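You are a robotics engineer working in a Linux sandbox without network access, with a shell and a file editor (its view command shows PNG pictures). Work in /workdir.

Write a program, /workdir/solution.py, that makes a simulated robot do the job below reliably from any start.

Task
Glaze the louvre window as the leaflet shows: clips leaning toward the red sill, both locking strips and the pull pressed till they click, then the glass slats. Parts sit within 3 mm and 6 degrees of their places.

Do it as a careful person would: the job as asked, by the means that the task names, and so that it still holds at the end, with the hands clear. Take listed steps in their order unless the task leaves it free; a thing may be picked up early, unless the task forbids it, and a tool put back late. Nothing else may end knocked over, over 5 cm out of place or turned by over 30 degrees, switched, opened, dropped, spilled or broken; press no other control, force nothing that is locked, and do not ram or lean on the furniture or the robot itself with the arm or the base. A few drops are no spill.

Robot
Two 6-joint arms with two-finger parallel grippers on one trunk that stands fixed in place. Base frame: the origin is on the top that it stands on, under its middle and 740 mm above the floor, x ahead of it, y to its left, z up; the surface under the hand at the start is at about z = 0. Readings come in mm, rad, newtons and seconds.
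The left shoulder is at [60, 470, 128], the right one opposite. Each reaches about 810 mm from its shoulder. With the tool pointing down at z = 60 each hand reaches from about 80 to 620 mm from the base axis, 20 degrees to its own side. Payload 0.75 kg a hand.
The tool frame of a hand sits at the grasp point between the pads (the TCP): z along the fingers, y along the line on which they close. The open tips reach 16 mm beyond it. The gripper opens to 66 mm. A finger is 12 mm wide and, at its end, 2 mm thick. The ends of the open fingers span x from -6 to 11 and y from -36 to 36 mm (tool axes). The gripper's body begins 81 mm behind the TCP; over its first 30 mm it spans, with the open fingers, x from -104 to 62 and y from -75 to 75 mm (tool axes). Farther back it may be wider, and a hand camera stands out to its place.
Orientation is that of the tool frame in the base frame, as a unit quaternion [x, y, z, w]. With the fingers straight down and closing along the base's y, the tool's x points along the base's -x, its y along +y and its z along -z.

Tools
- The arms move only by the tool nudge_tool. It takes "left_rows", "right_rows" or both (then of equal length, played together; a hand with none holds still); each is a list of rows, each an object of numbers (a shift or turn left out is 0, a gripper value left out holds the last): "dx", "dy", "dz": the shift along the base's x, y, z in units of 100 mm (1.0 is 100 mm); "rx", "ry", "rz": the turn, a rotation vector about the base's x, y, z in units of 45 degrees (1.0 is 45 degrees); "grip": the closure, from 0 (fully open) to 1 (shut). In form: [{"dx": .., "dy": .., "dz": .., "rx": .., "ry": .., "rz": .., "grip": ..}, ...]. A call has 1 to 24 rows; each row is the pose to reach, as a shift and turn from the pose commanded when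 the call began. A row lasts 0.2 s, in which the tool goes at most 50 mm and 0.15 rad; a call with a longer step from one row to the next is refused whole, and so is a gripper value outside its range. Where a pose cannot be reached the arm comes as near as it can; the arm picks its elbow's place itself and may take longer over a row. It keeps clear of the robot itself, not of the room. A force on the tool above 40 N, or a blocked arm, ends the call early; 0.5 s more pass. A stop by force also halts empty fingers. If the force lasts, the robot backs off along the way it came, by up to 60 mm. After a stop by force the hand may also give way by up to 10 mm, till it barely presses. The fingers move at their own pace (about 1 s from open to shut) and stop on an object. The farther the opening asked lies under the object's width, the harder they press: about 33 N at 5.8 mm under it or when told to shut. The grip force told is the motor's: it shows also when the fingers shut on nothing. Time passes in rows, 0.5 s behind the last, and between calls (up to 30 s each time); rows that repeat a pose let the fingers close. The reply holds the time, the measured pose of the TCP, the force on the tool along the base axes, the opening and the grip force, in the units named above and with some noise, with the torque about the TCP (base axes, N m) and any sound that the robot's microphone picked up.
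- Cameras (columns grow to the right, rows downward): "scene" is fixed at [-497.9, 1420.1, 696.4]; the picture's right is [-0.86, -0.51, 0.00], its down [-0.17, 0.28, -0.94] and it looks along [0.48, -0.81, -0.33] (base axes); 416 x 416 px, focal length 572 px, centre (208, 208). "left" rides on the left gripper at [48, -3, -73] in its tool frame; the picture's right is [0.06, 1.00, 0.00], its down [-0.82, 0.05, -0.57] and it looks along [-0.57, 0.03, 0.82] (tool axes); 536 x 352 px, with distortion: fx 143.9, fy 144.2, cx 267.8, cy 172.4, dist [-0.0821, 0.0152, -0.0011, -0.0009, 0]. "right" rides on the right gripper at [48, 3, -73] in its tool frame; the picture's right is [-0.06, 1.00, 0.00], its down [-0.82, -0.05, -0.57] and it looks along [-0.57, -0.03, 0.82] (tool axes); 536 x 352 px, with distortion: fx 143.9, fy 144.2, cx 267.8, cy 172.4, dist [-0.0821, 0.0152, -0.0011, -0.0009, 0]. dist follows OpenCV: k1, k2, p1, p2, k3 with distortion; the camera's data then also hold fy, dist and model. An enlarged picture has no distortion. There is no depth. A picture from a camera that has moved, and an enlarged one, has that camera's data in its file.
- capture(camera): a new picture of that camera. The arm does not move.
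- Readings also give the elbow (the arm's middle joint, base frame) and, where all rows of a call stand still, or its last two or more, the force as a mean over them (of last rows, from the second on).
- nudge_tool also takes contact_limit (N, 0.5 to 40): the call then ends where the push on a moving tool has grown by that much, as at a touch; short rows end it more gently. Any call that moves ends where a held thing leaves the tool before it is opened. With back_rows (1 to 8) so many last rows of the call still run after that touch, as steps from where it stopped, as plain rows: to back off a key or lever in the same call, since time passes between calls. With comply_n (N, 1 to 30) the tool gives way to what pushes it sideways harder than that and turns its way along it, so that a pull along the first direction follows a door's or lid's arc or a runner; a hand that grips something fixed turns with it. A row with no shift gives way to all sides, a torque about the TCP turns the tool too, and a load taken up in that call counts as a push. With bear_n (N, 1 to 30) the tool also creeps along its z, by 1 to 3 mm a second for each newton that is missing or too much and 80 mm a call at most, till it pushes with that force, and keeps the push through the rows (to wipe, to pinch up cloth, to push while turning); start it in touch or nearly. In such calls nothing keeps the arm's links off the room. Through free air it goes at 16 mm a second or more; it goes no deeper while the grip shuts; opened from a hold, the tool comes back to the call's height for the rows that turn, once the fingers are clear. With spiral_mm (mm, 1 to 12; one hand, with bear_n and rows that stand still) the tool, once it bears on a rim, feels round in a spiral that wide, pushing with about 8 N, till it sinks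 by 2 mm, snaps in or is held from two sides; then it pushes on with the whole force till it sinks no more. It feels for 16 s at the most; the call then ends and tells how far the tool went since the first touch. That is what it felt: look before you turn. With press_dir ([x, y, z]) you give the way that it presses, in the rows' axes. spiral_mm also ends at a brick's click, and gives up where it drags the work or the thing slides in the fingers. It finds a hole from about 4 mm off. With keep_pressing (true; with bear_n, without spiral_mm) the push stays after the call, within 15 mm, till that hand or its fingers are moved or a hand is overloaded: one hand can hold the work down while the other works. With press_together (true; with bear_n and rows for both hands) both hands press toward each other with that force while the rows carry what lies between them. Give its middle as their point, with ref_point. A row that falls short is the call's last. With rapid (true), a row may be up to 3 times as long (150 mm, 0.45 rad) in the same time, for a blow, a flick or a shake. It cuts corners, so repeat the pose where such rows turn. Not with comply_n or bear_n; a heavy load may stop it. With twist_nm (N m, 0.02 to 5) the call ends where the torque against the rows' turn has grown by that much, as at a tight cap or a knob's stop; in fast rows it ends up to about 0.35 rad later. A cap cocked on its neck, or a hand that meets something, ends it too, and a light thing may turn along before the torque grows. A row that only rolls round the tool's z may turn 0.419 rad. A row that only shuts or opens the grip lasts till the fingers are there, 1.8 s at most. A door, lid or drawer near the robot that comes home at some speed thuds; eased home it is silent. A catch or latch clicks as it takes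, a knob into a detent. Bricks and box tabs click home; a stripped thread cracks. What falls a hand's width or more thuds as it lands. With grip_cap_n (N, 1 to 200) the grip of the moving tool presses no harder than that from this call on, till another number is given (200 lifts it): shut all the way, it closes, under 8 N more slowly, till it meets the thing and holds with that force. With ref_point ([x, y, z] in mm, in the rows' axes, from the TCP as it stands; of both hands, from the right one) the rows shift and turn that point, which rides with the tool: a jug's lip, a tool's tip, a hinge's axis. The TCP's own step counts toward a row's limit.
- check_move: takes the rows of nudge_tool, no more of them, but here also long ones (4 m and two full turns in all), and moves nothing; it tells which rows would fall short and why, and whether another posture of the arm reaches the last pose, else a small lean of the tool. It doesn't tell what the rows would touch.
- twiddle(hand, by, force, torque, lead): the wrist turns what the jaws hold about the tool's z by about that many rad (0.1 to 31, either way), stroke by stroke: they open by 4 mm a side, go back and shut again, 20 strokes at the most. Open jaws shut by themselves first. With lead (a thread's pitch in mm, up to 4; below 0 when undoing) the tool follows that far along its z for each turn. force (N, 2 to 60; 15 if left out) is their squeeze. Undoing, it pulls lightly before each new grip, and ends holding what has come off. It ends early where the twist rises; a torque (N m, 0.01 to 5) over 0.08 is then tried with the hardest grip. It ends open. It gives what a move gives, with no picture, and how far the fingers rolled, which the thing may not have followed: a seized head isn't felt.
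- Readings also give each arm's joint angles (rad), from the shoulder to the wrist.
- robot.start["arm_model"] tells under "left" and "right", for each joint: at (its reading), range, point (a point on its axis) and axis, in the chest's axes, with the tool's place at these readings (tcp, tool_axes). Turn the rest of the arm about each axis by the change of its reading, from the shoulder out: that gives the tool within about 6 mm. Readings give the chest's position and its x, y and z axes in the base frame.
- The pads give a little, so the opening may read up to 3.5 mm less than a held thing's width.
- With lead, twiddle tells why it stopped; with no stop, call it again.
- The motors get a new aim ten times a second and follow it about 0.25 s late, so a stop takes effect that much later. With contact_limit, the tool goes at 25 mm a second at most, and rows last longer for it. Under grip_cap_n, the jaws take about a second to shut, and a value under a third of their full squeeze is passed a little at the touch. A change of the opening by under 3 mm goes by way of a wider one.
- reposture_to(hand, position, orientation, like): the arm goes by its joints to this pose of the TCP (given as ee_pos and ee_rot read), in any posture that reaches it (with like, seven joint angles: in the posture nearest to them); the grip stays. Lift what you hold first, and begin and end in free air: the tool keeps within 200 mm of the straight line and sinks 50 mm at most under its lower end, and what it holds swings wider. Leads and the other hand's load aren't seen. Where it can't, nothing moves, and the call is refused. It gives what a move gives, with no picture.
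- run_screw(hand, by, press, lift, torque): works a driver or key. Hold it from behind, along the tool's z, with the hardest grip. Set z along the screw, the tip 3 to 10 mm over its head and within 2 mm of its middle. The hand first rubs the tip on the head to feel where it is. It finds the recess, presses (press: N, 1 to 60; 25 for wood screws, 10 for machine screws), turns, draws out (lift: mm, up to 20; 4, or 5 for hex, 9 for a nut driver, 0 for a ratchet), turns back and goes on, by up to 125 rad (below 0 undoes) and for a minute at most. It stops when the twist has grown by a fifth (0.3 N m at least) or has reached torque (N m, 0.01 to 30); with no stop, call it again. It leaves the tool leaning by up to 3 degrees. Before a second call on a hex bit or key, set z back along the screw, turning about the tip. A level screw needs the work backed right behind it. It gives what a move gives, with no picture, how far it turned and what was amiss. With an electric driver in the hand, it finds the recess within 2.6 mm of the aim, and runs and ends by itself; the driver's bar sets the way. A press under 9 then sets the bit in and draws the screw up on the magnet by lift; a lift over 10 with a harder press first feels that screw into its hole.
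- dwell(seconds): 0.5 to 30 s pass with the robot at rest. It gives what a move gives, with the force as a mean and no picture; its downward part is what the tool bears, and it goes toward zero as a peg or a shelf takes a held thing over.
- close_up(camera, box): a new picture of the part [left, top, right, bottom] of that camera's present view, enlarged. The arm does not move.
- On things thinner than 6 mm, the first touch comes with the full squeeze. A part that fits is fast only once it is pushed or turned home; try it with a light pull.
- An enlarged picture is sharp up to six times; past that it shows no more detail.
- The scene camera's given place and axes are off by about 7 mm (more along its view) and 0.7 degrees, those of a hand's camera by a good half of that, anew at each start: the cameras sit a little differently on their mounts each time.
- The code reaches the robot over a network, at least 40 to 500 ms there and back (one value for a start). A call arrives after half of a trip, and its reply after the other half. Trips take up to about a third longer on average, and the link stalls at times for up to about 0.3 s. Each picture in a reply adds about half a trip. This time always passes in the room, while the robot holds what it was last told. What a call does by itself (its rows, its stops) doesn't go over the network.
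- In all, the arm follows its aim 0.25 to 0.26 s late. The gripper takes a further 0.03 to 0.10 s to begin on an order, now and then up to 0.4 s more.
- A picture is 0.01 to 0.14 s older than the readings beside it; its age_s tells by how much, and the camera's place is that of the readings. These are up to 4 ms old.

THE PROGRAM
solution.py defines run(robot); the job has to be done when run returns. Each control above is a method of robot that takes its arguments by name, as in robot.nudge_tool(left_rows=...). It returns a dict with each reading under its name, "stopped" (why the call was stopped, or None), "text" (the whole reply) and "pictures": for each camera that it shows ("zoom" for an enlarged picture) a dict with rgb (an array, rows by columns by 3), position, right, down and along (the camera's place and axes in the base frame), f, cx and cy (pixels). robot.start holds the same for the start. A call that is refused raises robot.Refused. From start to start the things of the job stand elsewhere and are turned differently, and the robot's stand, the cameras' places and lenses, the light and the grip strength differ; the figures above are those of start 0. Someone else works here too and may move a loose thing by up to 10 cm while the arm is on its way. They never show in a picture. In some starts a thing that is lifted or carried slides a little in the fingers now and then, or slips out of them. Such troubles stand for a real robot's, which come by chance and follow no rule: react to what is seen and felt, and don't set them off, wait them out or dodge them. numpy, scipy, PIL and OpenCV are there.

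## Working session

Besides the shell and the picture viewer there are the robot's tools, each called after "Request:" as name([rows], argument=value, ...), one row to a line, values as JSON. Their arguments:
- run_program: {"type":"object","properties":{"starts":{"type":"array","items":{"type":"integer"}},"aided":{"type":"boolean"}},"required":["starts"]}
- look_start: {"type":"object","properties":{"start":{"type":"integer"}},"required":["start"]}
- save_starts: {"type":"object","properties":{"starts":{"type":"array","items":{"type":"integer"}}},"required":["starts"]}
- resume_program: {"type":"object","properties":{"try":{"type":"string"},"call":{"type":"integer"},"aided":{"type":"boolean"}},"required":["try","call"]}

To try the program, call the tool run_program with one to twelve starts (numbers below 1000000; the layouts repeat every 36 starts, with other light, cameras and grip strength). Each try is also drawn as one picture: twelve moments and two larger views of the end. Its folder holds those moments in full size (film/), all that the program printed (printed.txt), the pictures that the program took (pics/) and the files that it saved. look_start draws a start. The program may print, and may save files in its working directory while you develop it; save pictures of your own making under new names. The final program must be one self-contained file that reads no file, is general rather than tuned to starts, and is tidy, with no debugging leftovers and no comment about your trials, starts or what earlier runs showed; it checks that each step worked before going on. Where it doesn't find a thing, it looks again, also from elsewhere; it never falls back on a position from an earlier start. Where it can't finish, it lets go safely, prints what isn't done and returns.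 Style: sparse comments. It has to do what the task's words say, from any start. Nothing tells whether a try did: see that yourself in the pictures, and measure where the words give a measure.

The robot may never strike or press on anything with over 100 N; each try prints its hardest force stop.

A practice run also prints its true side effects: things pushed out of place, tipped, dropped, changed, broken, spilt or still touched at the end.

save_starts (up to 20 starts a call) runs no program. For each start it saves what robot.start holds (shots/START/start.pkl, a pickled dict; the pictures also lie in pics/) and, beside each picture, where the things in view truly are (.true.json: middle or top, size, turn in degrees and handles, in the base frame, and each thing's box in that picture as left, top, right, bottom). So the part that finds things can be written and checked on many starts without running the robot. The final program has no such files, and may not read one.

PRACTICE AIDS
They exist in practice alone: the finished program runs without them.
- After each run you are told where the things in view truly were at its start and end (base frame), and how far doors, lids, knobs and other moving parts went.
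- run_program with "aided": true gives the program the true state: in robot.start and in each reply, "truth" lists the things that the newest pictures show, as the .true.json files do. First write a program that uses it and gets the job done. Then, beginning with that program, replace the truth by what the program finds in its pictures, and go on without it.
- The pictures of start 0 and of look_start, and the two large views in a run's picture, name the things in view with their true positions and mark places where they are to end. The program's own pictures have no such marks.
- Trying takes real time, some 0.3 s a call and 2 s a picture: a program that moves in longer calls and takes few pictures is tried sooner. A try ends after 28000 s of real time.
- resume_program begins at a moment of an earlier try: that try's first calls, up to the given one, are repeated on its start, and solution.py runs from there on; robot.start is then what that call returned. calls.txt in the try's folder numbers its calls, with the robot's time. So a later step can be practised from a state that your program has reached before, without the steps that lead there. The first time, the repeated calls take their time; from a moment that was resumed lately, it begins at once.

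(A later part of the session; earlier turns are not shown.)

```bash
cd /workdir; cat src/a_geo.py src/b_shapes.py src/c_kinds.py
```

```text
"""Glazes the louvre window: six clips, two locking strips, the pull, three slats."""
import re
from contextlib import suppress
from copy import copy
from functools import lru_cache
from itertools import product

import cv2
import numpy as np
from scipy.spatial import ConvexHull
from scipy.spatial.transform import Rotation

cv2.setNumThreads(1)
RNG = np.random.default_rng(0)
norm = np.linalg.norm


class Trouble(Exception):
    """A step did not work; it may be tried again."""


# ---------------------------------------------------------------- geometry (mm, rad)

def unit(v):
    v = np.asarray(v, float)
    return v / np.maximum(norm(v, axis=-1, keepdims=True), 1e-12)


def pose(R=np.eye(3), p=(0, 0, 0)):
    R, p = np.asarray(R, float), np.asarray(p, float)
    T = np.zeros(np.broadcast_shapes(R.shape[:-2], p.shape[:-1]) + (4, 4))
    T[..., :3, :3], T[..., :3, 3], T[..., 3, 3] = R, p, 1
    return T


def shift(x=0, y=0, z=0):
    return pose(p=np.stack(np.broadcast_arrays(x, y, z), -1))


def spin(axis, angle):
    T = np.tile(np.eye(4), np.shape(angle) + (1, 1))
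    i, j = (axis + 1) % 3, (axis + 2) % 3
    T[..., i, i] = T[..., j, j] = np.cos(angle)
    T[..., j, i] = np.sin(angle)
    T[..., i, j] = -T[..., j, i]
    return T


def rx(degrees):
    return spin(0, np.radians(degrees))


def ry(degrees):
    return spin(1, np.radians(degrees))


def rz(degrees):
    return spin(2, np.radians(degrees))


def inv(T):
    R = np.swapaxes(T[..., :3, :3], -1, -2)
    return pose(R, -(R @ T[..., :3, 3:])[..., 0])


def apply(T, points):
    points = np.asarray(points, float)
    offset = T[..., :3, 3] if points.ndim == 1 else T[..., None, :3, 3]
    return points @ np.swapaxes(T[..., :3, :3], -1, -2) + offset


def twist(x):
    x = np.array(x, float)
    R = Rotation.from_rotvec(x[..., 3:].reshape(-1, 3)).as_matrix()
    return pose(R.reshape(x.shape[:-1] + (3, 3)), x[..., :3])


def untwist(T):
    w = Rotation.from_matrix(T[..., :3, :3].reshape(-1, 3, 3)).as_rotvec()
    return np.concatenate([T[..., :3, 3], w.reshape(T.shape[:-2] + (3,))], -1)


def adjoint(T, cov):
    """A pose's covariance, restated in the axes that T is given in."""
    R = T[:3, :3]
    A = np.block([[R, np.cross(T[:3, 3], R.T).T], [np.zeros((3, 3)), R]])
    return A @ cov @ A.T


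def angle(A, B):
    trace = (A[..., :3, :3] * B[..., :3, :3]).sum((-1, -2))
    return np.degrees(np.arccos(np.clip((trace - 1) / 2, -1, 1)))


def axes_along(z):
    z = unit(z)
    x = unit(np.cross(np.where(abs(z[..., :1]) < .9, [1, 0, 0], [0, 1, 0]), z))
    return pose(np.stack([x, np.cross(z, x), z], -1))


def spread(mm, degrees):
    """Standard deviations of a pose: three shifts, three turns."""
    return np.r_[np.ones(3) * mm, np.ones(3) * np.radians(degrees)]


DOWN = ry(180)

# ---------------------------------------------------------------- arm kinematics

LINKS = np.array([(0, 0, 0), (0, 0, 0), (59.55, 0, 300), (0, 0, 200), (0, 0, 100), (0, 0, 0)])
AXES = (2, 1, 1, 2, 1, 2)
WRIST_TO_TCP = 199.8
LOWEST = np.array([-2.6, -1.3, .42, -2.95, .2, -2.97])
HIGHEST = np.array([2.6, 1.16, 2.95, 2.95, 2.12, 2.97])
MASSES = ((1, .79, (20, 0, 210)), (2, .32, (0, 0, 105)), (3, .41, (0, 0, 55)),
          (4, .12, (0, 0, 45)), (5, .75, (-12, 0, 110)))


def shoulder(side):
    return np.array([60., 470 * side, 128])


def chain(side, q):
    """Frames of the six joints and of the tool."""
    T, frames = pose(p=shoulder(side)), []
    for k in range(6):
        joint = spin(AXES[k], q[..., k])
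        joint[..., :3, 3] = LINKS[k]
        T = T @ joint
        frames.append(T)
    return np.stack(frames + [T @ shift(z=WRIST_TO_TCP)], -3)


def forward(side, q):
    return chain(side, q)[..., 6, :, :]


def inverse(side, T):
    w = T[..., :3, 3] - WRIST_TO_TCP * T[..., :3, 2] - shoulder(side)
    upper, lower, kink = np.hypot(59.55, 300), 300, np.arctan2(59.55, 300)
    bend = np.arccos(np.clip(((w * w).sum(-1) - upper ** 2 - lower ** 2) / (2 * upper * lower), -1, 1))
    q1 = np.arctan2(w[..., 1], w[..., 0])
    q2 = (np.arctan2(np.hypot(w[..., 0], w[..., 1]), w[..., 2]) - kink
          - np.arctan2(lower * np.sin(bend), upper + lower * np.cos(bend)))
    q3 = bend + kink
    M = np.swapaxes(spin(2, q1) @ spin(1, q2 + q3), -1, -2)[..., :3, :3] @ T[..., :3, :3]
    return np.stack([q1, q2, q3, np.arctan2(M[..., 1, 2], M[..., 0, 2]),
                     np.arccos(np.clip(M[..., 2, 2], -1, 1)), np.arctan2(M[..., 2, 1], -M[..., 2, 0])], -1)


def slack(q):
    """Least distance of a posture from the joint limits."""
    return np.minimum(q - LOWEST, HIGHEST - q).min(-1)


def jacobian(side, q):
    F = chain(side, q)
    axes = np.array([F[k, :3, AXES[k]] for k in range(6)])
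    return np.c_[np.cross(axes, F[6, :3, 3] - F[:6, :3, 3]), axes].T


def gravity(side, q, load=0.):
    """Torque (N m) of the arm's weight and its load about each joint."""
    F, torque = chain(side, q), np.zeros(q.shape)
    for link, mass, centre in MASSES + ((6, load, (0, 0, 35)),):
        at = apply(F[..., link, :, :], centre)
        for k in range(1, min(link, 5) + 1):
            arm, axis = at - F[..., k, :3, 3], F[..., k, :3, AXES[k]]
            torque[..., k] += 9.81e-3 * mass * (arm[..., 0] * axis[..., 1] - arm[..., 1] * axis[..., 0])
    return torque


# ---------------------------------------------------------------- shapes

def box(x, y, z, T=np.eye(4)):
    return apply(T, list(product(x, y, z)))


def lathe(profile, sides=20):
    """Convex body of revolution about z from (radius, height) pairs."""
    a = np.arange(sides) * 2 * np.pi / sides
    return np.concatenate([np.c_[r * np.cos(a), r * np.sin(a), np.full(sides, z)] for r, z in profile])


class Solid:
    """A union of convex pieces; with a step, also sample points along its edges."""

    def __init__(self, pieces, step=None, marks=()):
        self.pieces = [np.asarray(p, float) for p in pieces]
        hulls = [ConvexHull(p) for p in self.pieces]
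        faces = [np.unique(h.equations.round(4), axis=0) for h in hulls]
        self.planes = np.array([np.resize(f, (max(map(len, faces)), 4)) for f in faces])
        self.corners = np.concatenate(self.pieces)
        self.low, self.high = self.corners.min(0), self.corners.max(0)
        self.middle, self.radius = (self.low + self.high) / 2, norm(self.high - self.low) / 2
        if step:
            edges = [(*h.points[np.intersect1d(h.simplices[i], h.simplices[j])], *h.equations[[i, j], :3])
                     for h in hulls for i, row in enumerate(h.neighbors) for j in row
                     if i < j and h.equations[i, :3] @ h.equations[j, :3] < .999]
            samples = self.sample(edges, step)
            at, _, one, two = samples
            dot = (one * two).sum(1, keepdims=True)
            probes = (one + two, one * 1.5 - two * (.5 + dot), two * 1.5 - one * (.5 + dot))
            samples = samples[:, np.all([self.distance(at + .1 * unit(p)) > 0 for p in probes], 0)]
            self.sharp = (samples[2] * samples[3]).sum(1) < .8
            if len(marks):
                samples = np.concatenate([samples, self.sample(marks, step / 3)], 1)
                self.sharp = np.r_[self.sharp, np.ones(samples.shape[1] - len(self.sharp), bool)]
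            self.at, self.tangent, *self.normals = samples

    @staticmethod
    def sample(edges, step):
        rows = []
        for a, b, one, two in edges:
            n = max(1, round(norm(b - a) / step))
            rows += [(a + (b - a) * (k + .5) / n, unit(b - a), one, two) for k in range(n)]
        return np.swapaxes(np.array(rows, float), 0, 1)

    def heights(self, points):
        flat = self.planes.reshape(-1, 4)
        return (flat[:, :3] @ points.T + flat[:, 3:]).reshape(self.planes.shape[:2] + (len(points),))

    def distance(self, points):
        return self.heights(points).max(1).min(0)

    def hides(self, points, eye):
        """Which points are hidden from the eye."""
        ray = eye - points
        t = np.clip(((self.middle - points) * ray).sum(1) / (ray * ray).sum(1), 0, 1)
        near = norm(points + t[:, None] * ray - self.middle, axis=1) < self.radius
        a, b = self.heights(points[near]), self.heights(eye[None])
        t = a / (a - b + 1e-12)
        enter, leave = np.where(a > 0, t, 0).max(1), np.where(b > 0, t, 1).min(1)
        near[near] = ((enter < leave) & ~((a > 0) & (b > 0)).any(1)).any(0)
        return near


def joined(bodies):
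    """One solid made of several (solid, pose) pairs, without the edges at which they meet."""
    whole, samples, sharp = Solid([apply(T, piece) for solid, T in bodies for piece in solid.pieces]), [], []
    for solid, T in bodies:
        at, keep = apply(T, solid.at), np.ones(len(solid.at), bool)
        for other, place in bodies:
            keep &= (place is T) | (other.distance(apply(inv(place), at)) > 1.2)
        samples.append(np.r_[[at], np.array([solid.tangent, *solid.normals]) @ T[:3, :3].T][:, keep])
        sharp.append(solid.sharp[keep])
    whole.at, whole.tangent, *whole.normals = np.concatenate(samples, 1)
    whole.sharp = np.concatenate(sharp)
    return whole


def outline(points, z):
    up = np.array([0, 0, 1.])
    points = [np.array([*p, z], float) for p in points]
    return [(a, b, up, up) for a, b in zip(points, points[1:])]


FRAME_TOP = 40
SLOT_Y = (-54, 21, 96)
STRIP_X, STRIP_Y, PEG_Y = 134.4, 6, 120
PULL_HOLE = (0, -123.4)


def make_frame():
    pieces = [box((-156, 156), (-146, -134), (0, 40)), box((-120, 120), (-134, -112), (0, 40)),
              box((-120, 120), (124, 146), (0, 40))]
    circle = np.c_[np.cos(np.arange(13) * np.pi / 6), np.sin(np.arange(13) * np.pi / 6)]
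    slot = np.array([(120, -3.2), (126, -3.2), (126, -7.15), (134.3, -7.15), (134.3, 7.15), (126, 7.15),
                     (126, 3.2), (120, 3.2)])
    marks = outline(4.1 * circle + PULL_HOLE, FRAME_TOP)
    for s in (-1, 1):
        pieces.append(box((120 * s, 147.7 * s), (-134, 146), (0, 40)))
        inward = np.array([-s, 0, 0.])
        for y in SLOT_Y:
            lines = outline(slot * (s, 1) + (0, y), FRAME_TOP)
            marks += lines[:2] + lines[5:] if (s, y) == (1, SLOT_Y[1]) else lines  # one slot shows only its neck
            marks += [(*box([120 * s], [y + side], (22, 40)), inward, inward) for side in (-3.2, 3.2)]
        for y in (-PEG_Y, PEG_Y):
            marks += outline(3.2 * circle + (s * STRIP_X, STRIP_Y + y), FRAME_TOP)
    return Solid(pieces, 4, marks)


def make_clip(s):
    """Origin: foot of the channel, on the back of its web; s = 1 has the groove toward +x."""
    lean = rx(30)
    pieces = [box((0, 2.6), (-7, 7), (0, 64), lean), box((0, 15), (-7, 7), (0, 4), lean),
              box((-5.7, 1.8), (-11, -5), (-2, 18)),
              np.r_[box((-13.8, -5.7), (-14.95, -1.05), (-2.7, 18)), box((-12.6, -6.9), (-13.7, -2.3), (-4,))]]
    for side in (-1, 1):
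        pieces.append(np.r_[box((0, 15), (3 * side, 7 * side), (0, 64), lean),
                            box((0, 15), (5.8 * side, 7 * side), (72,), lean)])
    return Solid([p * (s, 1, 1) for p in pieces], 1.5)


FRAME = make_frame()
FRAME_FACE = Solid([p * (1, 1, .01) + (0, 0, .99 * FRAME_TOP) for p in FRAME.pieces[1:]], 4)
TRAY = Solid([box((-100, 100), (-65, 65), (0, 4))]
             + [box((x - 13, x + 13), (39 * s, 55 * s), (4, 24)) for x in (-70, 0, 70) for s in (-1, 1)], 4)
STRIP_RACK = Solid([box((85 * s, 95 * s), (-45, 45), (0, 14)) for s in (-1, 1)] + [box((-85, 85), (-5, 5), (0, 4))], 3)
PULL_RACK = Solid([box((-20, 20), (-20, 20), (0, 12))], 3)
SLAT_RACK = Solid([box((70 * s, 94 * s), (-87, 87), (0, 36)) for s in (-1, 1)] + [box((-70, 70), (-5, 5), (0, 4))], 4)
BOARD = Solid([box((-210, 210), (0, 4), (0, 297), shift(z=8) @ rx(-30))], 6)
LEAFLET = Solid([np.r_[BOARD.corners, box((-210, 210), (0, 194), (0,))]])


@lru_cache
def hand_solid(width):
    """What the hand hides from a camera, in the tool's frame."""
    finger = [(x, y, z) for x, z, ys in ((-2, 16.5, (-.2, 2)), (9, 16.5, (-.2, 2)), (20, -33, (4, 21)),
                                         (23, -53, (5, 24)), (-27, -53, (6, 24))) for y in ys]
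    knuckle = [(x, y, z) for y in (5.5, 26)
               for x, z in ((20, -34), (28, -44), (31, -50), (31, -57), (27, -62), (-27, -62), (-27, -50))]
    carriage = [(x, y, z) for x in (-22, 22) for y, z in ((7, -60), (28, -60), (7, -82), (44, -82))]
    pieces = [(np.array(p) + (0, width / 2, 0)) * (1, s, 1) for p in (finger, knuckle, carriage) for s in (-1, 1)]
    return Solid(pieces + [box((-32, 26), (-75, 75), (-150, -81)), box((-106, -32), (-23, 23), (-135, -90))])


def hand_balls(width):
    """Balls (x, y, z, radius) that fill the hand."""
    balls = []
    for z in (14, 9, 3, -5, -15, -28, -45, -65):
        back = 16 - z
        inner, outer = .094 * back, min(1.5 + .39 * back, 26)
        r = max(2, .6 * (outer - inner))
        for x in np.linspace(max(-1.5 - .355 * back, -26) + r, 8.4 + (.21 if z > -40 else .3) * back - r, 3):
            balls += [(x, s * (width + inner + outer) / 2, z, r) for s in (-1, 1)]
    balls += [(x, y, -99, 19) for x in (-14, 10) for y in (-58, -29, 0, 29, 58)]
    balls += [(-85, -10, -112, 26), (-85, 10, -112, 26), (-48, 0, -125, 22), (0, -24, -135, 34), (0, 24, -135, 34)]
    return np.array(balls + [(0, 0, -175, 36), (53, 0, -81, 20)])


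def clearance(centres, radii, bodies, floor=-2):
    """Least gap between each set of balls and the table or the given (solid, pose) pairs."""
    points = centres.reshape(-1, 3)
    radii = np.broadcast_to(radii, centres.shape[:-1]).ravel()
    gaps = points[:, 2] - radii - floor
    for solid, T in bodies:
        corners = apply(T, solid.corners)
        near = np.flatnonzero(points[:, 2] - radii < corners[:, 2].max() + 30)
        for k in (0, 1):
            at, reach = points[near, k], radii[near] + 30
            near = near[(at > corners[:, k].min() - reach) & (at < corners[:, k].max() + reach)]
        if len(near):
            gaps[near] = np.minimum(gaps[near], solid.distance(apply(inv(T), points[near])) - radii[near])
    return np.minimum(gaps.reshape(centres.shape[:-1]).min(-1), 30)


def ball_gap(a, ra, b, rb):
    squares = (a * a).sum(-1)[..., :, None] + (b * b).sum(-1)[..., None, :] - 2 * a @ np.swapaxes(b, -1, -2)
    return (np.sqrt(np.maximum(squares, 0)) - ra[:, None] - rb).min((-1, -2))


FOOT = Solid([lathe(((118, 0), (120, 90), (96, 150), (50, 185)), 16), box((-220, 0), (-70, 70), (0, 90))])
POLE = Solid([lathe(((55, 0), (55, 90)), 8), box((-150, 40), (-35, 35), (0, 900))])
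FIXTURES = [(FOOT, shift(60, 470)), (FOOT, shift(60, -470)), (POLE, shift())]
BASE = Solid([lathe(((108, 0), (108, 10)), 16), lathe(((78, 10), (78, 130)), 12), box((-220, 0), (-70, 70), (0, 80))])
STANDS = [(BASE, shift(60, 470)), (BASE, shift(60, -470)), (POLE, shift())]
SPHERE = lathe(((.5, -.87), (1, 0), (.5, .87)), 8)


# ---------------------------------------------------------------- the parts

PAD, FINGERTIP = np.array([3.45, 0, 11]), np.array([3.45, 0, 16])


def pinches(closing, centres, width, cost=0., angles=range(0, 360, 15), depth=0):
    """Rows (pose of the part in the tool's frame, width, cost) for pinches along one axis of closing."""
    return [(shift(*PAD) @ shift(z=-depth) @ rz(flip) @ ry(a) @ inv(closing) @ shift(*-np.array(centre, float)), width, cost)
            for centre in centres for a in angles for flip in (0, 180)]


class Kind:
    """A sort of part: its shape, its symmetries, the ways to hold it, and the tips that enter first.

    A bar-like part has a spine: its axes, its half length and its cross section. seat is how it
    settles in its place. A part that clicks has buttons: the spots on which to press it.
    """

    def __init__(self, name, solid, mass, grips, turns, tips, travel, spine=None, seat=np.eye(4), buttons=()):
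        self.name, self.solid, self.mass, self.turns = name, solid, mass, np.array(turns)
        self.tips, self.travel, self.long = np.array(tips, float), travel, len(tips) > 1
        self.spine, self.seat, self.buttons, self.aloft = spine, seat, buttons, max(travel + 40, 80)
        cloud = RNG.uniform(solid.low, solid.high, (12000, 3))
        cloud = cloud[solid.distance(cloud) < 0]
        self.centre = cloud.mean(0)
        centres = [cloud[0]]
        gaps = norm(cloud - cloud[0], axis=1)
        while gaps.max() > 7 and len(centres) < 45:
            centres.append(cloud[gaps.argmax()])
            gaps = np.minimum(gaps, norm(cloud - centres[-1], axis=1))
        self.balls = np.c_[centres, np.full(len(centres), gaps.max() * .6)]
        self.grips, self.widths, self.costs = self.usable(*map(np.array, zip(*grips)))
        self.views = unit(RNG.normal(size=(300, 3)))
        self.patches, self.areas = [], []
        for axes in axes_along(self.views):
            cells = np.round(cloud @ axes[:3, :2] / (solid.radius / 20)) @ [1, 1000]
            filled = np.sort(np.unique(cells, return_index=True)[1])
            self.patches.append(cloud[np.resize(RNG.permutation(filled), 130)])
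            self.areas.append(len(filled))
        self.patches, self.areas = np.float32(self.patches), np.array(self.areas) / np.mean(self.areas)

    def usable(self, grips, widths, costs):
        """Those of the grips in which the open hand is clear of the part."""
        keep = np.zeros(len(grips), bool)
        for width in np.unique(widths):
            balls, k = hand_balls(width + 8), widths == width
            keep[k] = clearance(apply(inv(grips[k]), balls[:, :3]), balls[:, 3], [(self.solid, np.eye(4))], -999) > 1
        return grips[keep], widths[keep], costs[keep]

    def rough_grips(self, T, n=20000):
        """Random pinches from above across the spine of a part at T; it turns square as the fingers shut."""
        axes, half, section = self.spine
        roll, along, shallow, skew = RNG.uniform((0, -1, 0, -.8), (2 * np.pi, 1, 3, .8), (n, 4)).T
        grips = (shift(*PAD) @ shift(z=shallow) @ spin(2, skew) @ ry(RNG.uniform(0, 360, n)) @ spin(2, roll)
                 @ shift(z=half * along) @ inv(axes))
        widths = abs(np.c_[np.sin(roll), np.cos(roll)]) @ section
        costs = (widths - min(section)) / 8 + shallow / 6 + along ** 2 / 2 + 2 * abs(grips[:, 2, :3] @ axes[:3, 2]) ** 4
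        widths = np.round(widths / np.cos(skew) + 12 * abs(np.tan(skew)))
        k = (T @ inv(grips))[:, 2, 2] < -.5
        return self.usable(grips[k], widths[k], (costs + 4 * skew ** 2)[k])

    def apart(self, A, B):
        """How far (mm) the part's corners lie apart in two poses, symmetries aside."""
        corners = box(*zip(self.solid.low, self.solid.high))
        return norm(apply(A @ self.turns, corners) - apply(B, corners), axis=-1).max(-1).min()

    def doubt(self, mm, degrees):
        return spread(mm, degrees) * (1, 1, 1, 1, 1, 1 if len(self.turns) < 9 else 1e-3)


def clip_kind(colour, s):
    along = [apply(rx(30), (7.5 * s, 0, height)) for height in (14, 26, 38, 48, 58)]
    grips = (pinches(rx(30) @ rz(90), along[2:4], 15, angles=range(0, 360, 10))
             + pinches(rx(30) @ rz(90), along[2:4], 15, 1, depth=-3.5) + pinches(rx(30), along[2:4], 14, 1.5, depth=-3.5)
             + pinches(rx(30) @ rz(90), [along[1], along[4]], 15, .5) + pinches(rx(30), along, 14, .8))
    return Kind(colour + ' clip', make_clip(s), .01, grips, [np.eye(4)], [(-8 * s, -8, -4)], 22,
                (rx(30) @ shift(7.5 * s, 0, 36), 30, (15, 14)), shift(0, .5, .3) @ rx(2) @ ry(1.2 * s) @ rz(-.7 * s))


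def strip_kind():
    pegs = [lathe(((2, -8), (3, -6), (3, 1)), 12) + (0, y, 0) for y in (-PEG_Y, PEG_Y)]
    grips = pinches(rx(90), [(0, y, 6) for y in (0, 24)], 12, .5, (75, 90, 105, 255, 270, 285), 3)
    for y in range(0, 57, 7):
        grips += pinches(rz(90), [(0, y, 6)], 21, (y / 50) ** 2, range(0, 360, 10 if y else 15), -2)
    return Kind('strip', Solid([box((-10.2, 10.2), (-137.7, 137.7), (.3, 11.7))] + pegs, 2.5), .1, grips,
                rz([0, 180]), [(0, y, -8) for y in (-PEG_Y, PEG_Y)], 8,
                (shift(z=6) @ rx(90), 45, (20.4, 11.4)), buttons=[(0, y, 12) for y in (0, -105, 105)])


def pull_kind():
    profile = (((2.4, -9), (3.9, -7), (3.9, 1)), ((9, 0), (9, 3), (6, 6)), ((6, 6), (13, 13), (13, 22), (9, 26)))
    grips = (pinches(np.eye(4), [(0, 0, 17.5)], 26, angles=range(0, 181, 15))
             + pinches(np.eye(4), [(0, 0, -4)], 7.8, 1.5, range(0, 46, 15)))
    return Kind('pull', Solid([lathe(part, 32) for part in profile], 1.5), .06, grips,
                rz(np.arange(0, 360, 15)), [(0, 0, -9)], 9, buttons=[(0, 0, 26)])


def slat_kind():
    grips = [grip for x in (0, 12, 24) for grip in pinches(np.eye(4), [(x, 0, 27)], 5, x / 12, range(130, 231, 10))]
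    return Kind('slat', Solid([box((-116, 116), (-2.5, 2.5), (-45, 45))], 3), .26, grips,
                [np.eye(4), rx(180), ry(180), rz(180)], [(x, 0, -45) for x in (-116, 116)], 68)


WHITE, BLACK = clip_kind('white', 1), clip_kind('black', -1)
STRIP, PULL, SLAT = strip_kind(), pull_kind(), slat_kind()

# Where each part ends, in the frame's axes, in the leaflet's order.
PLACES = ([(kind, shift(119.7 * s, y + 8, 22)) for kind, s in ((WHITE, -1), (BLACK, 1)) for y in SLOT_Y]
          + [(STRIP, shift(STRIP_X * s, STRIP_Y, FRAME_TOP)) for s in (-1, 1)]
          + [(PULL, shift(*PULL_HOLE, FRAME_TOP))]
          + [(SLAT, shift(0, y + 8.5, 22.3) @ rx(32.2) @ shift(z=49)) for y in SLOT_Y[::-1]])
```

```bash
cd /workdir; cat src/d_vision.py src/dz_find.py
```

```text
# ---------------------------------------------------------------- pictures

def ramp(value, zero, one):
    return np.clip((value - zero) / (one - zero), 0, 1)


# Colour classes, from lightness, blueness and greenness as logarithms relative to the table.
TINTS = {
    'top': lambda light, blue, green: ramp(blue, .35, .48) * ramp(green, .05, .02) * ramp(light, -.35, -.1),
    'red': lambda light, blue, green: ramp(green, -.1, -.2),
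    'grey': lambda light, blue, green: ramp(blue, .12, .36) * ramp(green, .09, .05),
    'white': lambda light, blue, green: ramp(blue, .12, .32) * ramp(green, .09, .05) * ramp(light, -.25, .15),
    'paper': lambda light, blue, green: ramp(blue, .12, .3) * ramp(light, 1, .7),
    'wood': lambda light, blue, green: ramp(abs(blue), .14, .08),
    'pull': lambda light, blue, green: ramp(green - .3 * blue, .13, .22) * ramp(blue, 0, -.15),
    'slat': lambda light, blue, green: ramp(blue, .15, .3) * ramp(light + 10 * green, .5, .9),
    'strip': lambda light, blue, green: ramp(blue - 2 * green, 0, .16) * ramp(blue, .34, .22) * ramp(green, -.14, -.08),
    'tan': lambda light, blue, green: ramp(3 * green - blue, .06, .18) * ramp(blue, -.5, -.35) * ramp(light, -.4, .1),
    'dark': lambda light, blue, green: ramp(light, .6, -1.2),
}


def lookup(image, uv, outside=0):
    flat = uv.reshape(-1, 2).astype(np.float32)
    grid = np.resize(flat, (len(flat) // 1000 + 1, 1000, 2))
    found = cv2.remap(image, grid, None, cv2.INTER_LINEAR, borderValue=(outside,) * 4)
    return found.reshape((-1,) + image.shape[2:])[:len(flat)].reshape(uv.shape[:-1] + image.shape[2:])


class Shot:
    """An enlarged picture of a hand's camera, with the joint values at that moment."""

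    def __init__(self, arm, picture, q):
        self.arm, self.q, self.width = arm, q, arm.width
        self.rgb, self.f = picture['rgb'], float(picture['f'])
        self.centre = np.array([picture['cx'], picture['cy']]) - .5
        self.size = np.array(self.rgb.shape[1::-1])
        self.other = arm.other.q, arm.other.width
        self.cache = {}
        self.place()

    def place(self):
        self.camera = self.arm.tool(self.q) @ self.arm.mount
        self.cache.clear()

    def pixels(self, seen):
        return np.clip(self.centre + self.f * seen[..., :2] / np.maximum(seen[..., 2:], 1e-3), -2e4, 2e4)

    def project(self, points):
        return self.pixels(apply(inv(self.camera), points))

    def rays(self, uv):
        uv = (np.asarray(uv, float) - self.centre) / self.f
        return unit(np.concatenate([uv, np.ones_like(uv[..., :1])], -1)) @ self.camera[:3, :3].T

    def on_plane(self, uv, z):
        rays = self.rays(uv)
        return self.camera[:3, 3] + rays * (z - self.camera[2, 3]) / np.minimum(rays[..., 2:], -1e-3)

    def silhouette(self, bodies, grow=0):
        mask = np.zeros(self.size[::-1], np.uint8)
        for solid, T in bodies:
            T = inv(self.camera) @ T
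            for piece in solid.pieces:
                seen = apply(T, piece)
                front, back = seen[seen[:, 2] > 10], seen[seen[:, 2] <= 10]
                if len(front):
                    cuts = front + (back[:, None] - front) * ((front[:, 2] - 10) / (front[:, 2] - back[:, None, 2]))[..., None]
                    uv = self.pixels(np.r_[front, cuts.reshape(-1, 3)])
                    cv2.fillConvexPoly(mask, cv2.convexHull(np.int32(uv * 8)), 1, shift=3)
        return cv2.dilate(mask, np.ones((2 * grow + 1,) * 2, np.uint8)) > 0

    def free(self):
        """1 where the camera's own hand is not in the way."""
        if 'free' not in self.cache:
            hand = hand_solid(round(self.width)), self.camera @ inv(self.arm.mount)
            self.cache['free'] = np.float32(~self.silhouette([hand], 2))
        return self.cache['free']

    def other_hand(self):
        return hand_solid(round(self.other[1])), self.arm.other.tool(self.other[0])

    def robot(self):
        """Where the arms, their feet and the camera's pole show."""
        if 'robot' not in self.cache:
            mask = np.uint8(self.silhouette([self.other_hand()] + STANDS, 2))
            for arm, q, last in ((self.arm, self.q, 9), (self.arm.other, self.other[0], None)):
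                centres, radii = arm.balls(q)
                for centre, radius in zip(apply(inv(self.camera), centres[:last]), radii):
                    if centre[2] > radius:
                        uv = self.pixels(centre + radius * SPHERE)
                        cv2.fillConvexPoly(mask, cv2.convexHull(np.int32(uv)), 1)
            self.cache['robot'] = mask > 0
        return self.cache['robot']

    def smooth(self):
        if 'smooth' not in self.cache:
            self.cache['smooth'] = cv2.GaussianBlur(np.float32(self.rgb), (0, 0), .8)
        return self.cache['smooth']

    def tint(self, name):
        if name not in self.cache:
            r, g, b = cv2.split(np.log(self.smooth() + 3) - np.float32(np.log(self.arm.table + 3)))
            self.cache[name] = np.uint8(255 * TINTS[name](g, b - r, g - (r + b) / 2))
        return self.cache[name] / np.float32(255)


def table_colour(shots):
    pixels = np.concatenate([shot.smooth()[:200:3, ::3].reshape(-1, 3) for shot in shots]) + 3
    tone = np.log(pixels)
    chroma = np.c_[tone[:, 0] - tone[:, 2], 3 * tone[:, 1] - 1.5 * (tone[:, 0] + tone[:, 2])]
    keep = (abs(chroma[:, 0] - .42) < .22) & (abs(pixels[:, 1] - 95) < 60)
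    for reach in (.15, .1, .07):
        middle = np.median(chroma[keep], 0)
        keep = (norm(chroma - middle, axis=1) < reach) & (abs(pixels[:, 1] - 95) < 60)
    red, green = middle[0] / 2, middle[1] / 3
    return np.median(pixels[keep, 1]) * np.exp([red - green, 0, -red - green]) - 3


# ---------------------------------------------------------------- fitting shapes to edges

def edge_samples(solid, T, shot, camera, bodies, outer):
    """Edge points of the solid that the shot shows, their pixels and the edge normals there."""
    eye = apply(inv(T), camera[:3, 3])
    facing = [((eye - solid.at) * n).sum(1) > 0 for n in solid.normals]
    rim = facing[0] != facing[1]
    k = np.flatnonzero(rim if outer else rim | (facing[0] & solid.sharp))
    view = inv(camera) @ T
    seen = apply(view, solid.at[k])
    uv, outward = shot.pixels(seen), unit(solid.normals[0] + solid.normals[1])[k]
    along = unit(shot.pixels(apply(view, solid.at[k] + .1 * solid.tangent[k])) - uv)
    normal = along[:, ::-1] * (1, -1)
    normal *= np.where(((shot.pixels(apply(view, solid.at[k] + .1 * outward)) - uv) * normal).sum(1) < 0, -1, 1)[:, None]
    keep = np.flatnonzero((lookup(shot.free(), uv) > .99) & (seen[:, 2] > 15))
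    keep = keep[~solid.hides(solid.at[k[keep]] + .25 * outward[keep], eye)]
    cell = np.c_[uv[keep] // 4, np.arctan2(*normal[keep].T) // 1.6 + 4] @ [1e4, 10, 1]
    keep = keep[np.unique(cell, return_index=True)[1]]
    if outer:
        beyond = solid.at[k[keep]] + 1.5 * outward[keep]
        keep = keep[~solid.hides(beyond + 400 * unit(beyond - eye), eye)]
    for other, at in bodies + [shot.other_hand()]:
        keep = keep[~other.hides(apply(inv(at) @ T, solid.at[k[keep]] + .3 * outward[keep]), apply(inv(at), camera[:3, 3]))]
    return seen[keep], uv[keep], normal[keep]


def edge_peaks(shot, uv, normal, span, tint):
    """Offsets along each normal of the strongest edges, and their strengths."""
    step = max(.5, span / 20)
    offsets = np.arange(-span - 3 * step, span + 3.1 * step, step)
    line = uv[:, None] + offsets[:, None] * normal[:, None]
    side = (normal[:, ::-1] * (1, -1))[:, None] * max(1.3, step)
    image = shot.tint(tint) if tint else shot.smooth()
    profile = (lookup(image, line - side) + lookup(image, line) + lookup(image, line + side)) / 3
    drop = profile[:, :-4] + profile[:, 1:-3] - profile[:, 3:-1] - profile[:, 4:]
    if tint:
        strength = drop / 1.2
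    else:
        strength = norm(drop, axis=2) / (profile[:, 2:-2].mean(2) + 30) * 1.4
    free = lookup(shot.free(), line) > .99
    a, b, c = strength[:, :-2], strength[:, 1:-1], strength[:, 2:]
    peak = np.where((b >= a) & (b > c) & free[:, :-6] & free[:, 6:], b, 0).clip(0)
    place = offsets[3:-3] + step * .5 * (a - c) / np.minimum(a - 2 * b + c, -1e-6)
    best = np.argsort(-peak, 1)[:, :4]
    peak = np.take_along_axis(peak, best, 1)
    return np.where(peak > 0, np.take_along_axis(place, best, 1), 0), peak ** 2 / (peak ** 2 + .3 ** 2)


def fit(solid, T, shots, prior, pivot=None, loose=None, tint=None, bodies=(), starts=40):
    """Fit a solid's pose to the edges in the shots.

    prior holds the deviations (or the covariance) of the pose in the axes of pivot; loose those of
    the cameras. Returns the pose, its quality and its covariance. The quality is the share of the edges
    that were found, and less if those that fix some one direction were not.
    """
    pivot = T @ shift(*solid.middle) if pivot is None else pivot
    n = 6 + (0 if loose is None else 6 * len(shots))
    cov = np.diag(np.resize(np.ones(6) if loose is None else loose, n) ** 2)
    cov[:6, :6] = np.diag(prior ** 2) if prior.ndim == 1 else prior
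    stiff, root, x, scale = np.linalg.inv(cov), np.linalg.cholesky(cov), np.zeros(n), 1.
    coarse, fine = bool(tint), 0
    while fine < 2:
        moved = pivot @ twist(x[:6])
        rows = []
        for i, shot in enumerate(shots):
            camera = shot.camera if loose is None else shot.camera @ twist(x[6 + 6 * i:][:6])
            seen, uv, normal = edge_samples(solid, moved @ inv(pivot) @ T, shot, camera, list(bodies), coarse)
            slope = np.c_[normal, -(normal * seen[:, :2]).sum(1) / seen[:, 2]] * shot.f / seen[:, 2:]
            view = inv(moved) @ camera
            J, local = np.zeros((len(uv), n)), slope @ view[:3, :3].T
            J[:, :6] = np.c_[slope @ (camera[:3, :3].T @ pivot[:3, :3]), np.cross(apply(view, seen), local)]
            if loose is not None:
                J[:, 6 + 6 * i:12 + 6 * i] = -np.c_[slope, np.cross(seen, slope)]
            rows.append((shot, uv, normal, J))
        J = np.concatenate([row[3] for row in rows])
        if len(J) < 12:
            return T, 0., cov[:6, :6]
        reach = 2.5 * scale * np.percentile(norm(J @ root, axis=1), 80)
        span = float(np.clip(reach, 3, 60))
        peaks = [edge_peaks(shot, uv, normal, span, tint if coarse else None) for shot, uv, normal, _ in rows if len(uv)]
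        place, strength = (np.concatenate(p).astype(np.float32) for p in zip(*peaks))
        k = slice(None, None, 1 + len(J) // 300 if span > 3 else 1)
        J, place, strength = J[k], place[k], strength[k]
        steps = RNG.normal(size=(starts if span > 3 else 1, n)) @ root.T * scale * span / max(reach, 3)
        steps[0] = 0
        products = (J[:, :, None] * J[:, None]).reshape(len(J), -1)
        for sigma in np.geomspace(span / 3.5, max(.55, span / 14), 7):
            miss = place - np.float32(steps @ J.T)[..., None]
            vote = strength * np.exp(np.maximum(miss * miss * np.float32(-.5 / sigma ** 2), -30))
            total = vote.sum(2)
            weight = .3 / (total + .3) / sigma ** 2
            info = ((total * weight) @ products).reshape(-1, n, n) + stiff
            score = .3 * np.log(total + .3).sum(1) - .5 * ((x + steps) @ stiff * (x + steps)).sum(1)
            pull = ((vote * miss).sum(2) * weight) @ J - (x + steps) @ stiff
            steps = steps + np.linalg.solve(info, pull[..., None])[..., 0]
        best = score.argmax()
        x = x + steps[best]
        fine += span == 3 and not coarse
        scale *= .35
        coarse = coarse and span > 16
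    miss = place - (J @ steps[best])[:, None]
    found, ways = ((abs(miss) < 1) & (strength > .12)).any(1), unit(J[:, :3])
    shares = np.linalg.eigvals(np.linalg.solve(*(ways.T * weight @ ways + 2 * np.eye(3) for weight in (1, found))))
    quality = min(found.mean(), shares.real.min() + .2)
    return pivot @ twist(x[:6]) @ inv(pivot) @ T, quality, np.linalg.inv((info[best] - stiff) / 4 + stiff)[:6, :6]


# ---------------------------------------------------------------- maps of the table

class Chart:
    """A level grid over the table, filled from shots wherever no known body is in the way."""

    def __init__(self, shots, cell, bodies=(), robot=True):
        self.shots, self.cell, self.levels = shots, cell, {}
        self.xy = np.stack(np.meshgrid(np.arange(-60., 780, cell), np.arange(-700., 660, cell)), -1)
        self.masks = [np.uint8(shot.free() * ~shot.silhouette(bodies, 2) * ~(shot.robot() & robot)) for shot in shots]

    def of(self, tint, z):
        """A colour class at this height; steep views count most."""
        if z not in self.levels:
            points = np.float32(np.dstack([self.xy, np.full(self.xy.shape[:2], z)]))
            self.levels = {z: []}
            for shot, mask in zip(self.shots, self.masks):
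                uv = np.float32(shot.project(points.reshape(-1, 3)).reshape(self.xy.shape))
                steep = np.float32(unit(shot.camera[:3, 3] - points)[..., 2])
                self.levels[z].append((uv, lookup(mask, uv) * steep ** 4 * (steep > .42)))
        total = sum(lookup(shot.tint(tint), uv) * weight for shot, (uv, weight) in zip(self.shots, self.levels[z]))
        return total / (sum(weight for _, weight in self.levels[z]) + 1e-3)

    def match(self, layers, reach, yaws, allowed=1):
        """Best score and pose for (image, pattern) layers; a pattern is a function of x and y."""
        n = int(reach / self.cell)
        x, y = np.meshgrid(*[np.arange(-n, n + 1) * self.cell] * 2)
        results = []
        for a in np.radians(yaws):
            u, v = x * np.cos(a) + y * np.sin(a), y * np.cos(a) - x * np.sin(a)
            scores = allowed * sum(cv2.filter2D(np.float32(image), -1, np.float32(pattern(u, v)),
                                                borderType=cv2.BORDER_CONSTANT) for image, pattern in layers)
            results.append((scores.max(), shift(*self.xy.reshape(-1, 2)[scores.argmax()]) @ spin(2, a)))
        return max(results, key=lambda result: result[0])

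    def spot(self, image, solid, allowed, ring=12):
        """Best score and pose for the solid's plan, filled in the image and with nothing round it."""
        def pattern(x, y):
            gap = np.min([np.maximum(abs(x - (a + A) / 2) - (A - a) / 2, abs(y - (b + B) / 2) - (B - b) / 2)
                          for (a, b, _), (A, B, _) in ((piece.min(0), piece.max(0)) for piece in solid.pieces)], 0)
            return share(gap < 0) - share(abs(gap - 3 - ring / 2) < ring / 2)

        return self.match([(image, pattern)], solid.radius + ring + 6, np.arange(0, 180, 400 / solid.radius), allowed)

    def within(self, reach, point):
        return norm(self.xy - point[:2], axis=2) < reach

    def table(self, margin):
        """1 within the table's outline, less a margin."""
        wood = cv2.morphologyEx(np.uint8(self.of('wood', 0) > .5), cv2.MORPH_OPEN, np.ones((7, 7), np.uint8))
        inside = np.zeros_like(wood)
        if wood.any():
            cv2.fillConvexPoly(inside, cv2.convexHull(cv2.findNonZero(wood)), 1)
        return cv2.erode(inside, np.ones((2 * int(margin / self.cell) + 1,) * 2, np.uint8))


def share(mask):
    return mask / max(mask.sum(), 1)


def spot_frame(shots, yaws=np.arange(0, 360, 6)):
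    """Score and rough pose of the frame, from its grey top and its red sill."""
    def top(x, y):
        edge = np.maximum(abs(x) - 134, abs(y - 6) - 129)
        return share(abs(edge) < 13) - .5 * share(abs(edge - 38) < 10) - .5 * share(abs(edge + 45) < 20)

    def sill(x, y):
        return .8 * share((abs(x) < 150) & (abs(y + 142) < 10))

    chart = Chart(shots, 6)
    return chart.match([(cv2.GaussianBlur(chart.of(tint, FRAME_TOP), (0, 0), 1), pattern)
                        for tint, pattern in (('top', top), ('red', sill))], 250, yaws)


def find_mount(arm, shots):
    """Where the camera truly sits, from the outline of the open fingers."""
    tip = [(x, y, 16) for x in (-1.5, 8.4) for y in (0, .8)]
    cuts = [[(x, y, z) for x in (-1.5 - .351 * (16 - z), 8.4 + .212 * (16 - z))
             for y in (.094 * (16 - z), .8 + .402 * (16 - z))] for z in (-18, -40)]
    pieces = [(np.array(p) + (0, shots[0].width / 2, 0)) * (1, s, 1) for p in (tip + cuts[0], cuts[0] + cuts[1])
              for s in (-1, 1)]
    fingers = Solid(pieces, 1.5)
    near = fingers.at[:, 2] > -17
    fingers.at, fingers.tangent, fingers.sharp = fingers.at[near], fingers.tangent[near], np.zeros(near.sum(), bool)
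    fingers.normals = [n[near] for n in fingers.normals]
    mean = copy(shots[0])
    mean.rgb = np.exp(np.mean([np.log(shot.rgb + 20.) for shot in shots], 0)) - 20
    mean.camera = shift(z=-2000) @ arm.given_mount
    mean.cache = {'free': np.ones(mean.size[::-1], np.float32)}
    T, quality, _ = fit(fingers, shift(z=-2000), [mean], spread((5, 4, 6), .15), mean.camera, tint='dark', starts=200)
    return inv(T) @ mean.camera, quality


# ---------------------------------------------------------------- finding things

GOOD_FIT, FAIR_FIT = .62, .5
LOW_THINGS = (TRAY, STRIP_RACK, PULL_RACK, SLAT_RACK)


def tall(bodies):
    return [body for body in bodies if body[0] not in LOW_THINGS]


def best_shots(shots, solid, T, bodies, count):
    """The shots that show most of a solid from nearest by."""
    points, scores = apply(T, solid.at[::1 + len(solid.at) // 60]), []
    for shot in shots:
        eye, seen = shot.camera[:3, 3], lookup(shot.free(), shot.project(points))
        for other, at in tall(bodies) + STANDS + [shot.other_hand()]:
            seen *= ~other.hides(apply(inv(at), points), apply(inv(at), eye))
        scores.append(seen.mean() ** 2 * unit(eye - points.mean(0))[2] / norm(eye - points.mean(0)))
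    return [shots[k] for k in np.argsort(scores)[::-1][:count] if scores[k] >= .2 * max(scores)]


def spot_leaflet(shots, bodies):
    def band(z):
        def pattern(x, y):
            y = y - .577 * (z - 8)
            inside = (abs(x) < 200) & (abs(y - 25) < 20)
            return (share(inside) - .5 * share((abs(abs(x) - 240) < 20) & (abs(y - 25) < 20))
                    - (z < 20) * share((abs(x) < 200) & (abs(y + 20) < 15)))
        return chart.of('paper', z), pattern

    chart = Chart(shots, 6, bodies)
    score, T = chart.match([band(8), band(120)], 290, np.arange(-165, -14, 3))
    views = best_shots(shots, BOARD, T, bodies, 5)
    return score, fit(BOARD, T, views, spread((8, 8, .1), (.1, .1, 2)), T, spread(1.5, .3), 'paper', bodies)[0]


def spot_holder(solid, shots, bodies):
    """Score and pose of the tray or of a rack."""
    chart = Chart(shots, 3, bodies)
    allowed = chart.table(20) * ~np.any([chart.within(other.radius * .8, T[:, 3]) for other, T in bodies
                                         if other in LOW_THINGS + (FRAME,)], 0)
    score, T = chart.spot(chart.of('tan', 4 if solid is TRAY else solid.high[2]), solid, allowed)
    doubt = spread((3, 3, .1), (.1, .1, 250 / solid.radius))
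    return score, fit(solid, T, best_shots(shots, solid, T, bodies, 3), doubt, T, spread(1.5, .3), bodies=bodies)[0]


def spot_part(kind, shots, bodies, near):
    """Score and rough pose of the likeliest part of this kind that the bodies do not account for."""
    chart = Chart(shots, 3, tall(bodies), kind is not SLAT)
    allowed = chart.table(12 + kind.solid.radius / 4)
    if near is not None:
        allowed = allowed * chart.within(220, near)
    if kind is SLAT:
        score, T = chart.spot(np.min([chart.of('slat', z) for z in (45, 68, 90)], 0), kind.solid, allowed, 24)
        return score, T @ shift(z=51)
    if kind is STRIP:
        score, T = chart.spot(chart.of('strip', 21), kind.solid, allowed)
        return score, T @ shift(z=9)
    image = chart.of('pull' if kind is PULL else 'grey', 14) * allowed
    if kind is not PULL:
        pale = cv2.GaussianBlur(chart.of('white', 14), (0, 0), 4) / (cv2.GaussianBlur(image, (0, 0), 4) + 1e-3)
        image = image * ((pale > .3) == (kind is WHITE))
    scores = cv2.GaussianBlur(np.float32(image), (0, 0), kind.solid.radius / 3 / chart.cell)
    return scores.max(), shift(*chart.xy.reshape(-1, 2)[scores.argmax()], 13) @ shift(*-kind.centre)


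def cover_search(kind, shots, centre, bodies):
    """Some poses near a centre in which the part's silhouette covers its colour, each with its score."""
    maps = []
    for shot in shots:
        image = 2 * shot.tint('pull' if kind is PULL else 'grey') - 1
        others = shot.silhouette(tall(bodies), 1) | shot.robot()
        maps.append(np.where(others, np.minimum(image, 0) / 2, image) * shot.free())
    middle = shift(*kind.centre)

    def cover(T, blur):
        total = 0
        for shot, image in zip(shots, maps):
            view = np.float32(inv(shot.camera) @ T)
            k = (unit(apply(inv(view @ middle), np.zeros(3))) @ kind.views.T).argmax(-1)
            sigma = blur * shot.f / max(np.median(view[..., 2, 3]), 50)
            found = lookup(cv2.GaussianBlur(image, (0, 0), sigma), shot.pixels(apply(view, kind.patches[k])))
            total = total + found.mean(-1) * kind.areas[k]
        return total / len(shots)

    turns = Rotation.from_quat(RNG.normal(size=(4000, 4))).as_matrix()
    T = pose(turns, centre + RNG.normal(size=(4000, 3)) * 4) @ inv(middle)
    T = T[np.argsort(-cover(T, 3))[:60]]
    for scale in np.geomspace(1, .15, 12):
        steps = RNG.normal(size=(len(T), 16, 6)) * spread(4, 9) * scale * RNG.random((len(T), 16, 1))
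        steps[:, 0] = 0
        tries = T[:, None] @ middle @ twist(steps) @ inv(middle)
        scores = cover(tries, .5 + 2 * scale)
        T, scores = tries[np.arange(len(T)), scores.argmax(1)], scores.max(1)
    chosen = []
    for k in np.argsort(-scores):
        if len(chosen) < 5 and scores[k] > scores.max() - .25 and all(kind.apart(T[k], other) > 9 for other, _ in chosen):
            chosen.append((T[k], scores[k]))
    return chosen


def seek(kind, shots, rough, bodies):
    """Pose of a part that lies about here, in whatever way, and the quality of the fit."""
    doubt = kind.doubt(2, 4)
    if kind is SLAT:
        guesses, doubt = [(rough, 0)], spread((6, 3, 2), (1.5, .7, 2))
    elif kind is STRIP:
        level = shift(*rough[:2, 3]) @ spin(2, np.arctan2(-rough[0, 1], rough[1, 1]))
        guesses = [(level @ shift(z=z) @ ry(roll) @ shift(z=-6), bonus)
                   for z, roll, bonus in ((20, 0, .04), (14, 0, .04), (6, 180, 0), (10, 90, -.06), (10, -90, -.06),
                                          (11, 45, -.06), (11, -45, -.06))]
        doubt = spread((2.5, 6, 2), (2, 1.5, 1.5))
    else:
        guesses = cover_search(kind, shots, apply(rough, kind.centre), bodies)
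    results = []
    for slide in (0, 18, -18, 36, -36, 54, -54) if kind.long else (0,):
        for guess, bonus in guesses:
            guess = guess @ shift(*slide * unit(kind.tips[-1] - kind.tips[0]))
            T, quality, _ = fit(kind.solid, guess, shots, doubt, loose=spread(1.2, .25), bodies=bodies)
            sunk = max(0, -apply(T, kind.solid.corners)[:, 2].min() - 3)
            results.append((quality + bonus / 2 - .02 * sunk, T, quality))
        _, T, quality = max(results, key=lambda result: result[0])
        if not .25 < quality < GOOD_FIT + .08:
            break
        guesses = [(T, 0)] if slide == 0 else guesses
    return T, quality


def find_part(kind, shots, bodies, near=None):
    """Pose of one more part of this kind, or None."""
    best, tried = (.45, None), []
    for _ in range(3):
        score, rough = spot_part(kind, shots, bodies + tried, near)
        if score < .15:
            break
        T, quality = seek(kind, best_shots(shots, kind.solid, rough, bodies, 3), rough, bodies)
        LOG('   find', kind.name, '%.2f %.2f' % (score, quality), apply(T, kind.solid.middle).round())
        best = max(best, (quality, T), key=lambda found: found[0])
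        if quality > GOOD_FIT:
            break
        tried.append((Solid([box(*zip(kind.solid.low - 8, kind.solid.high + 8))]), rough))
    return best[1]
```

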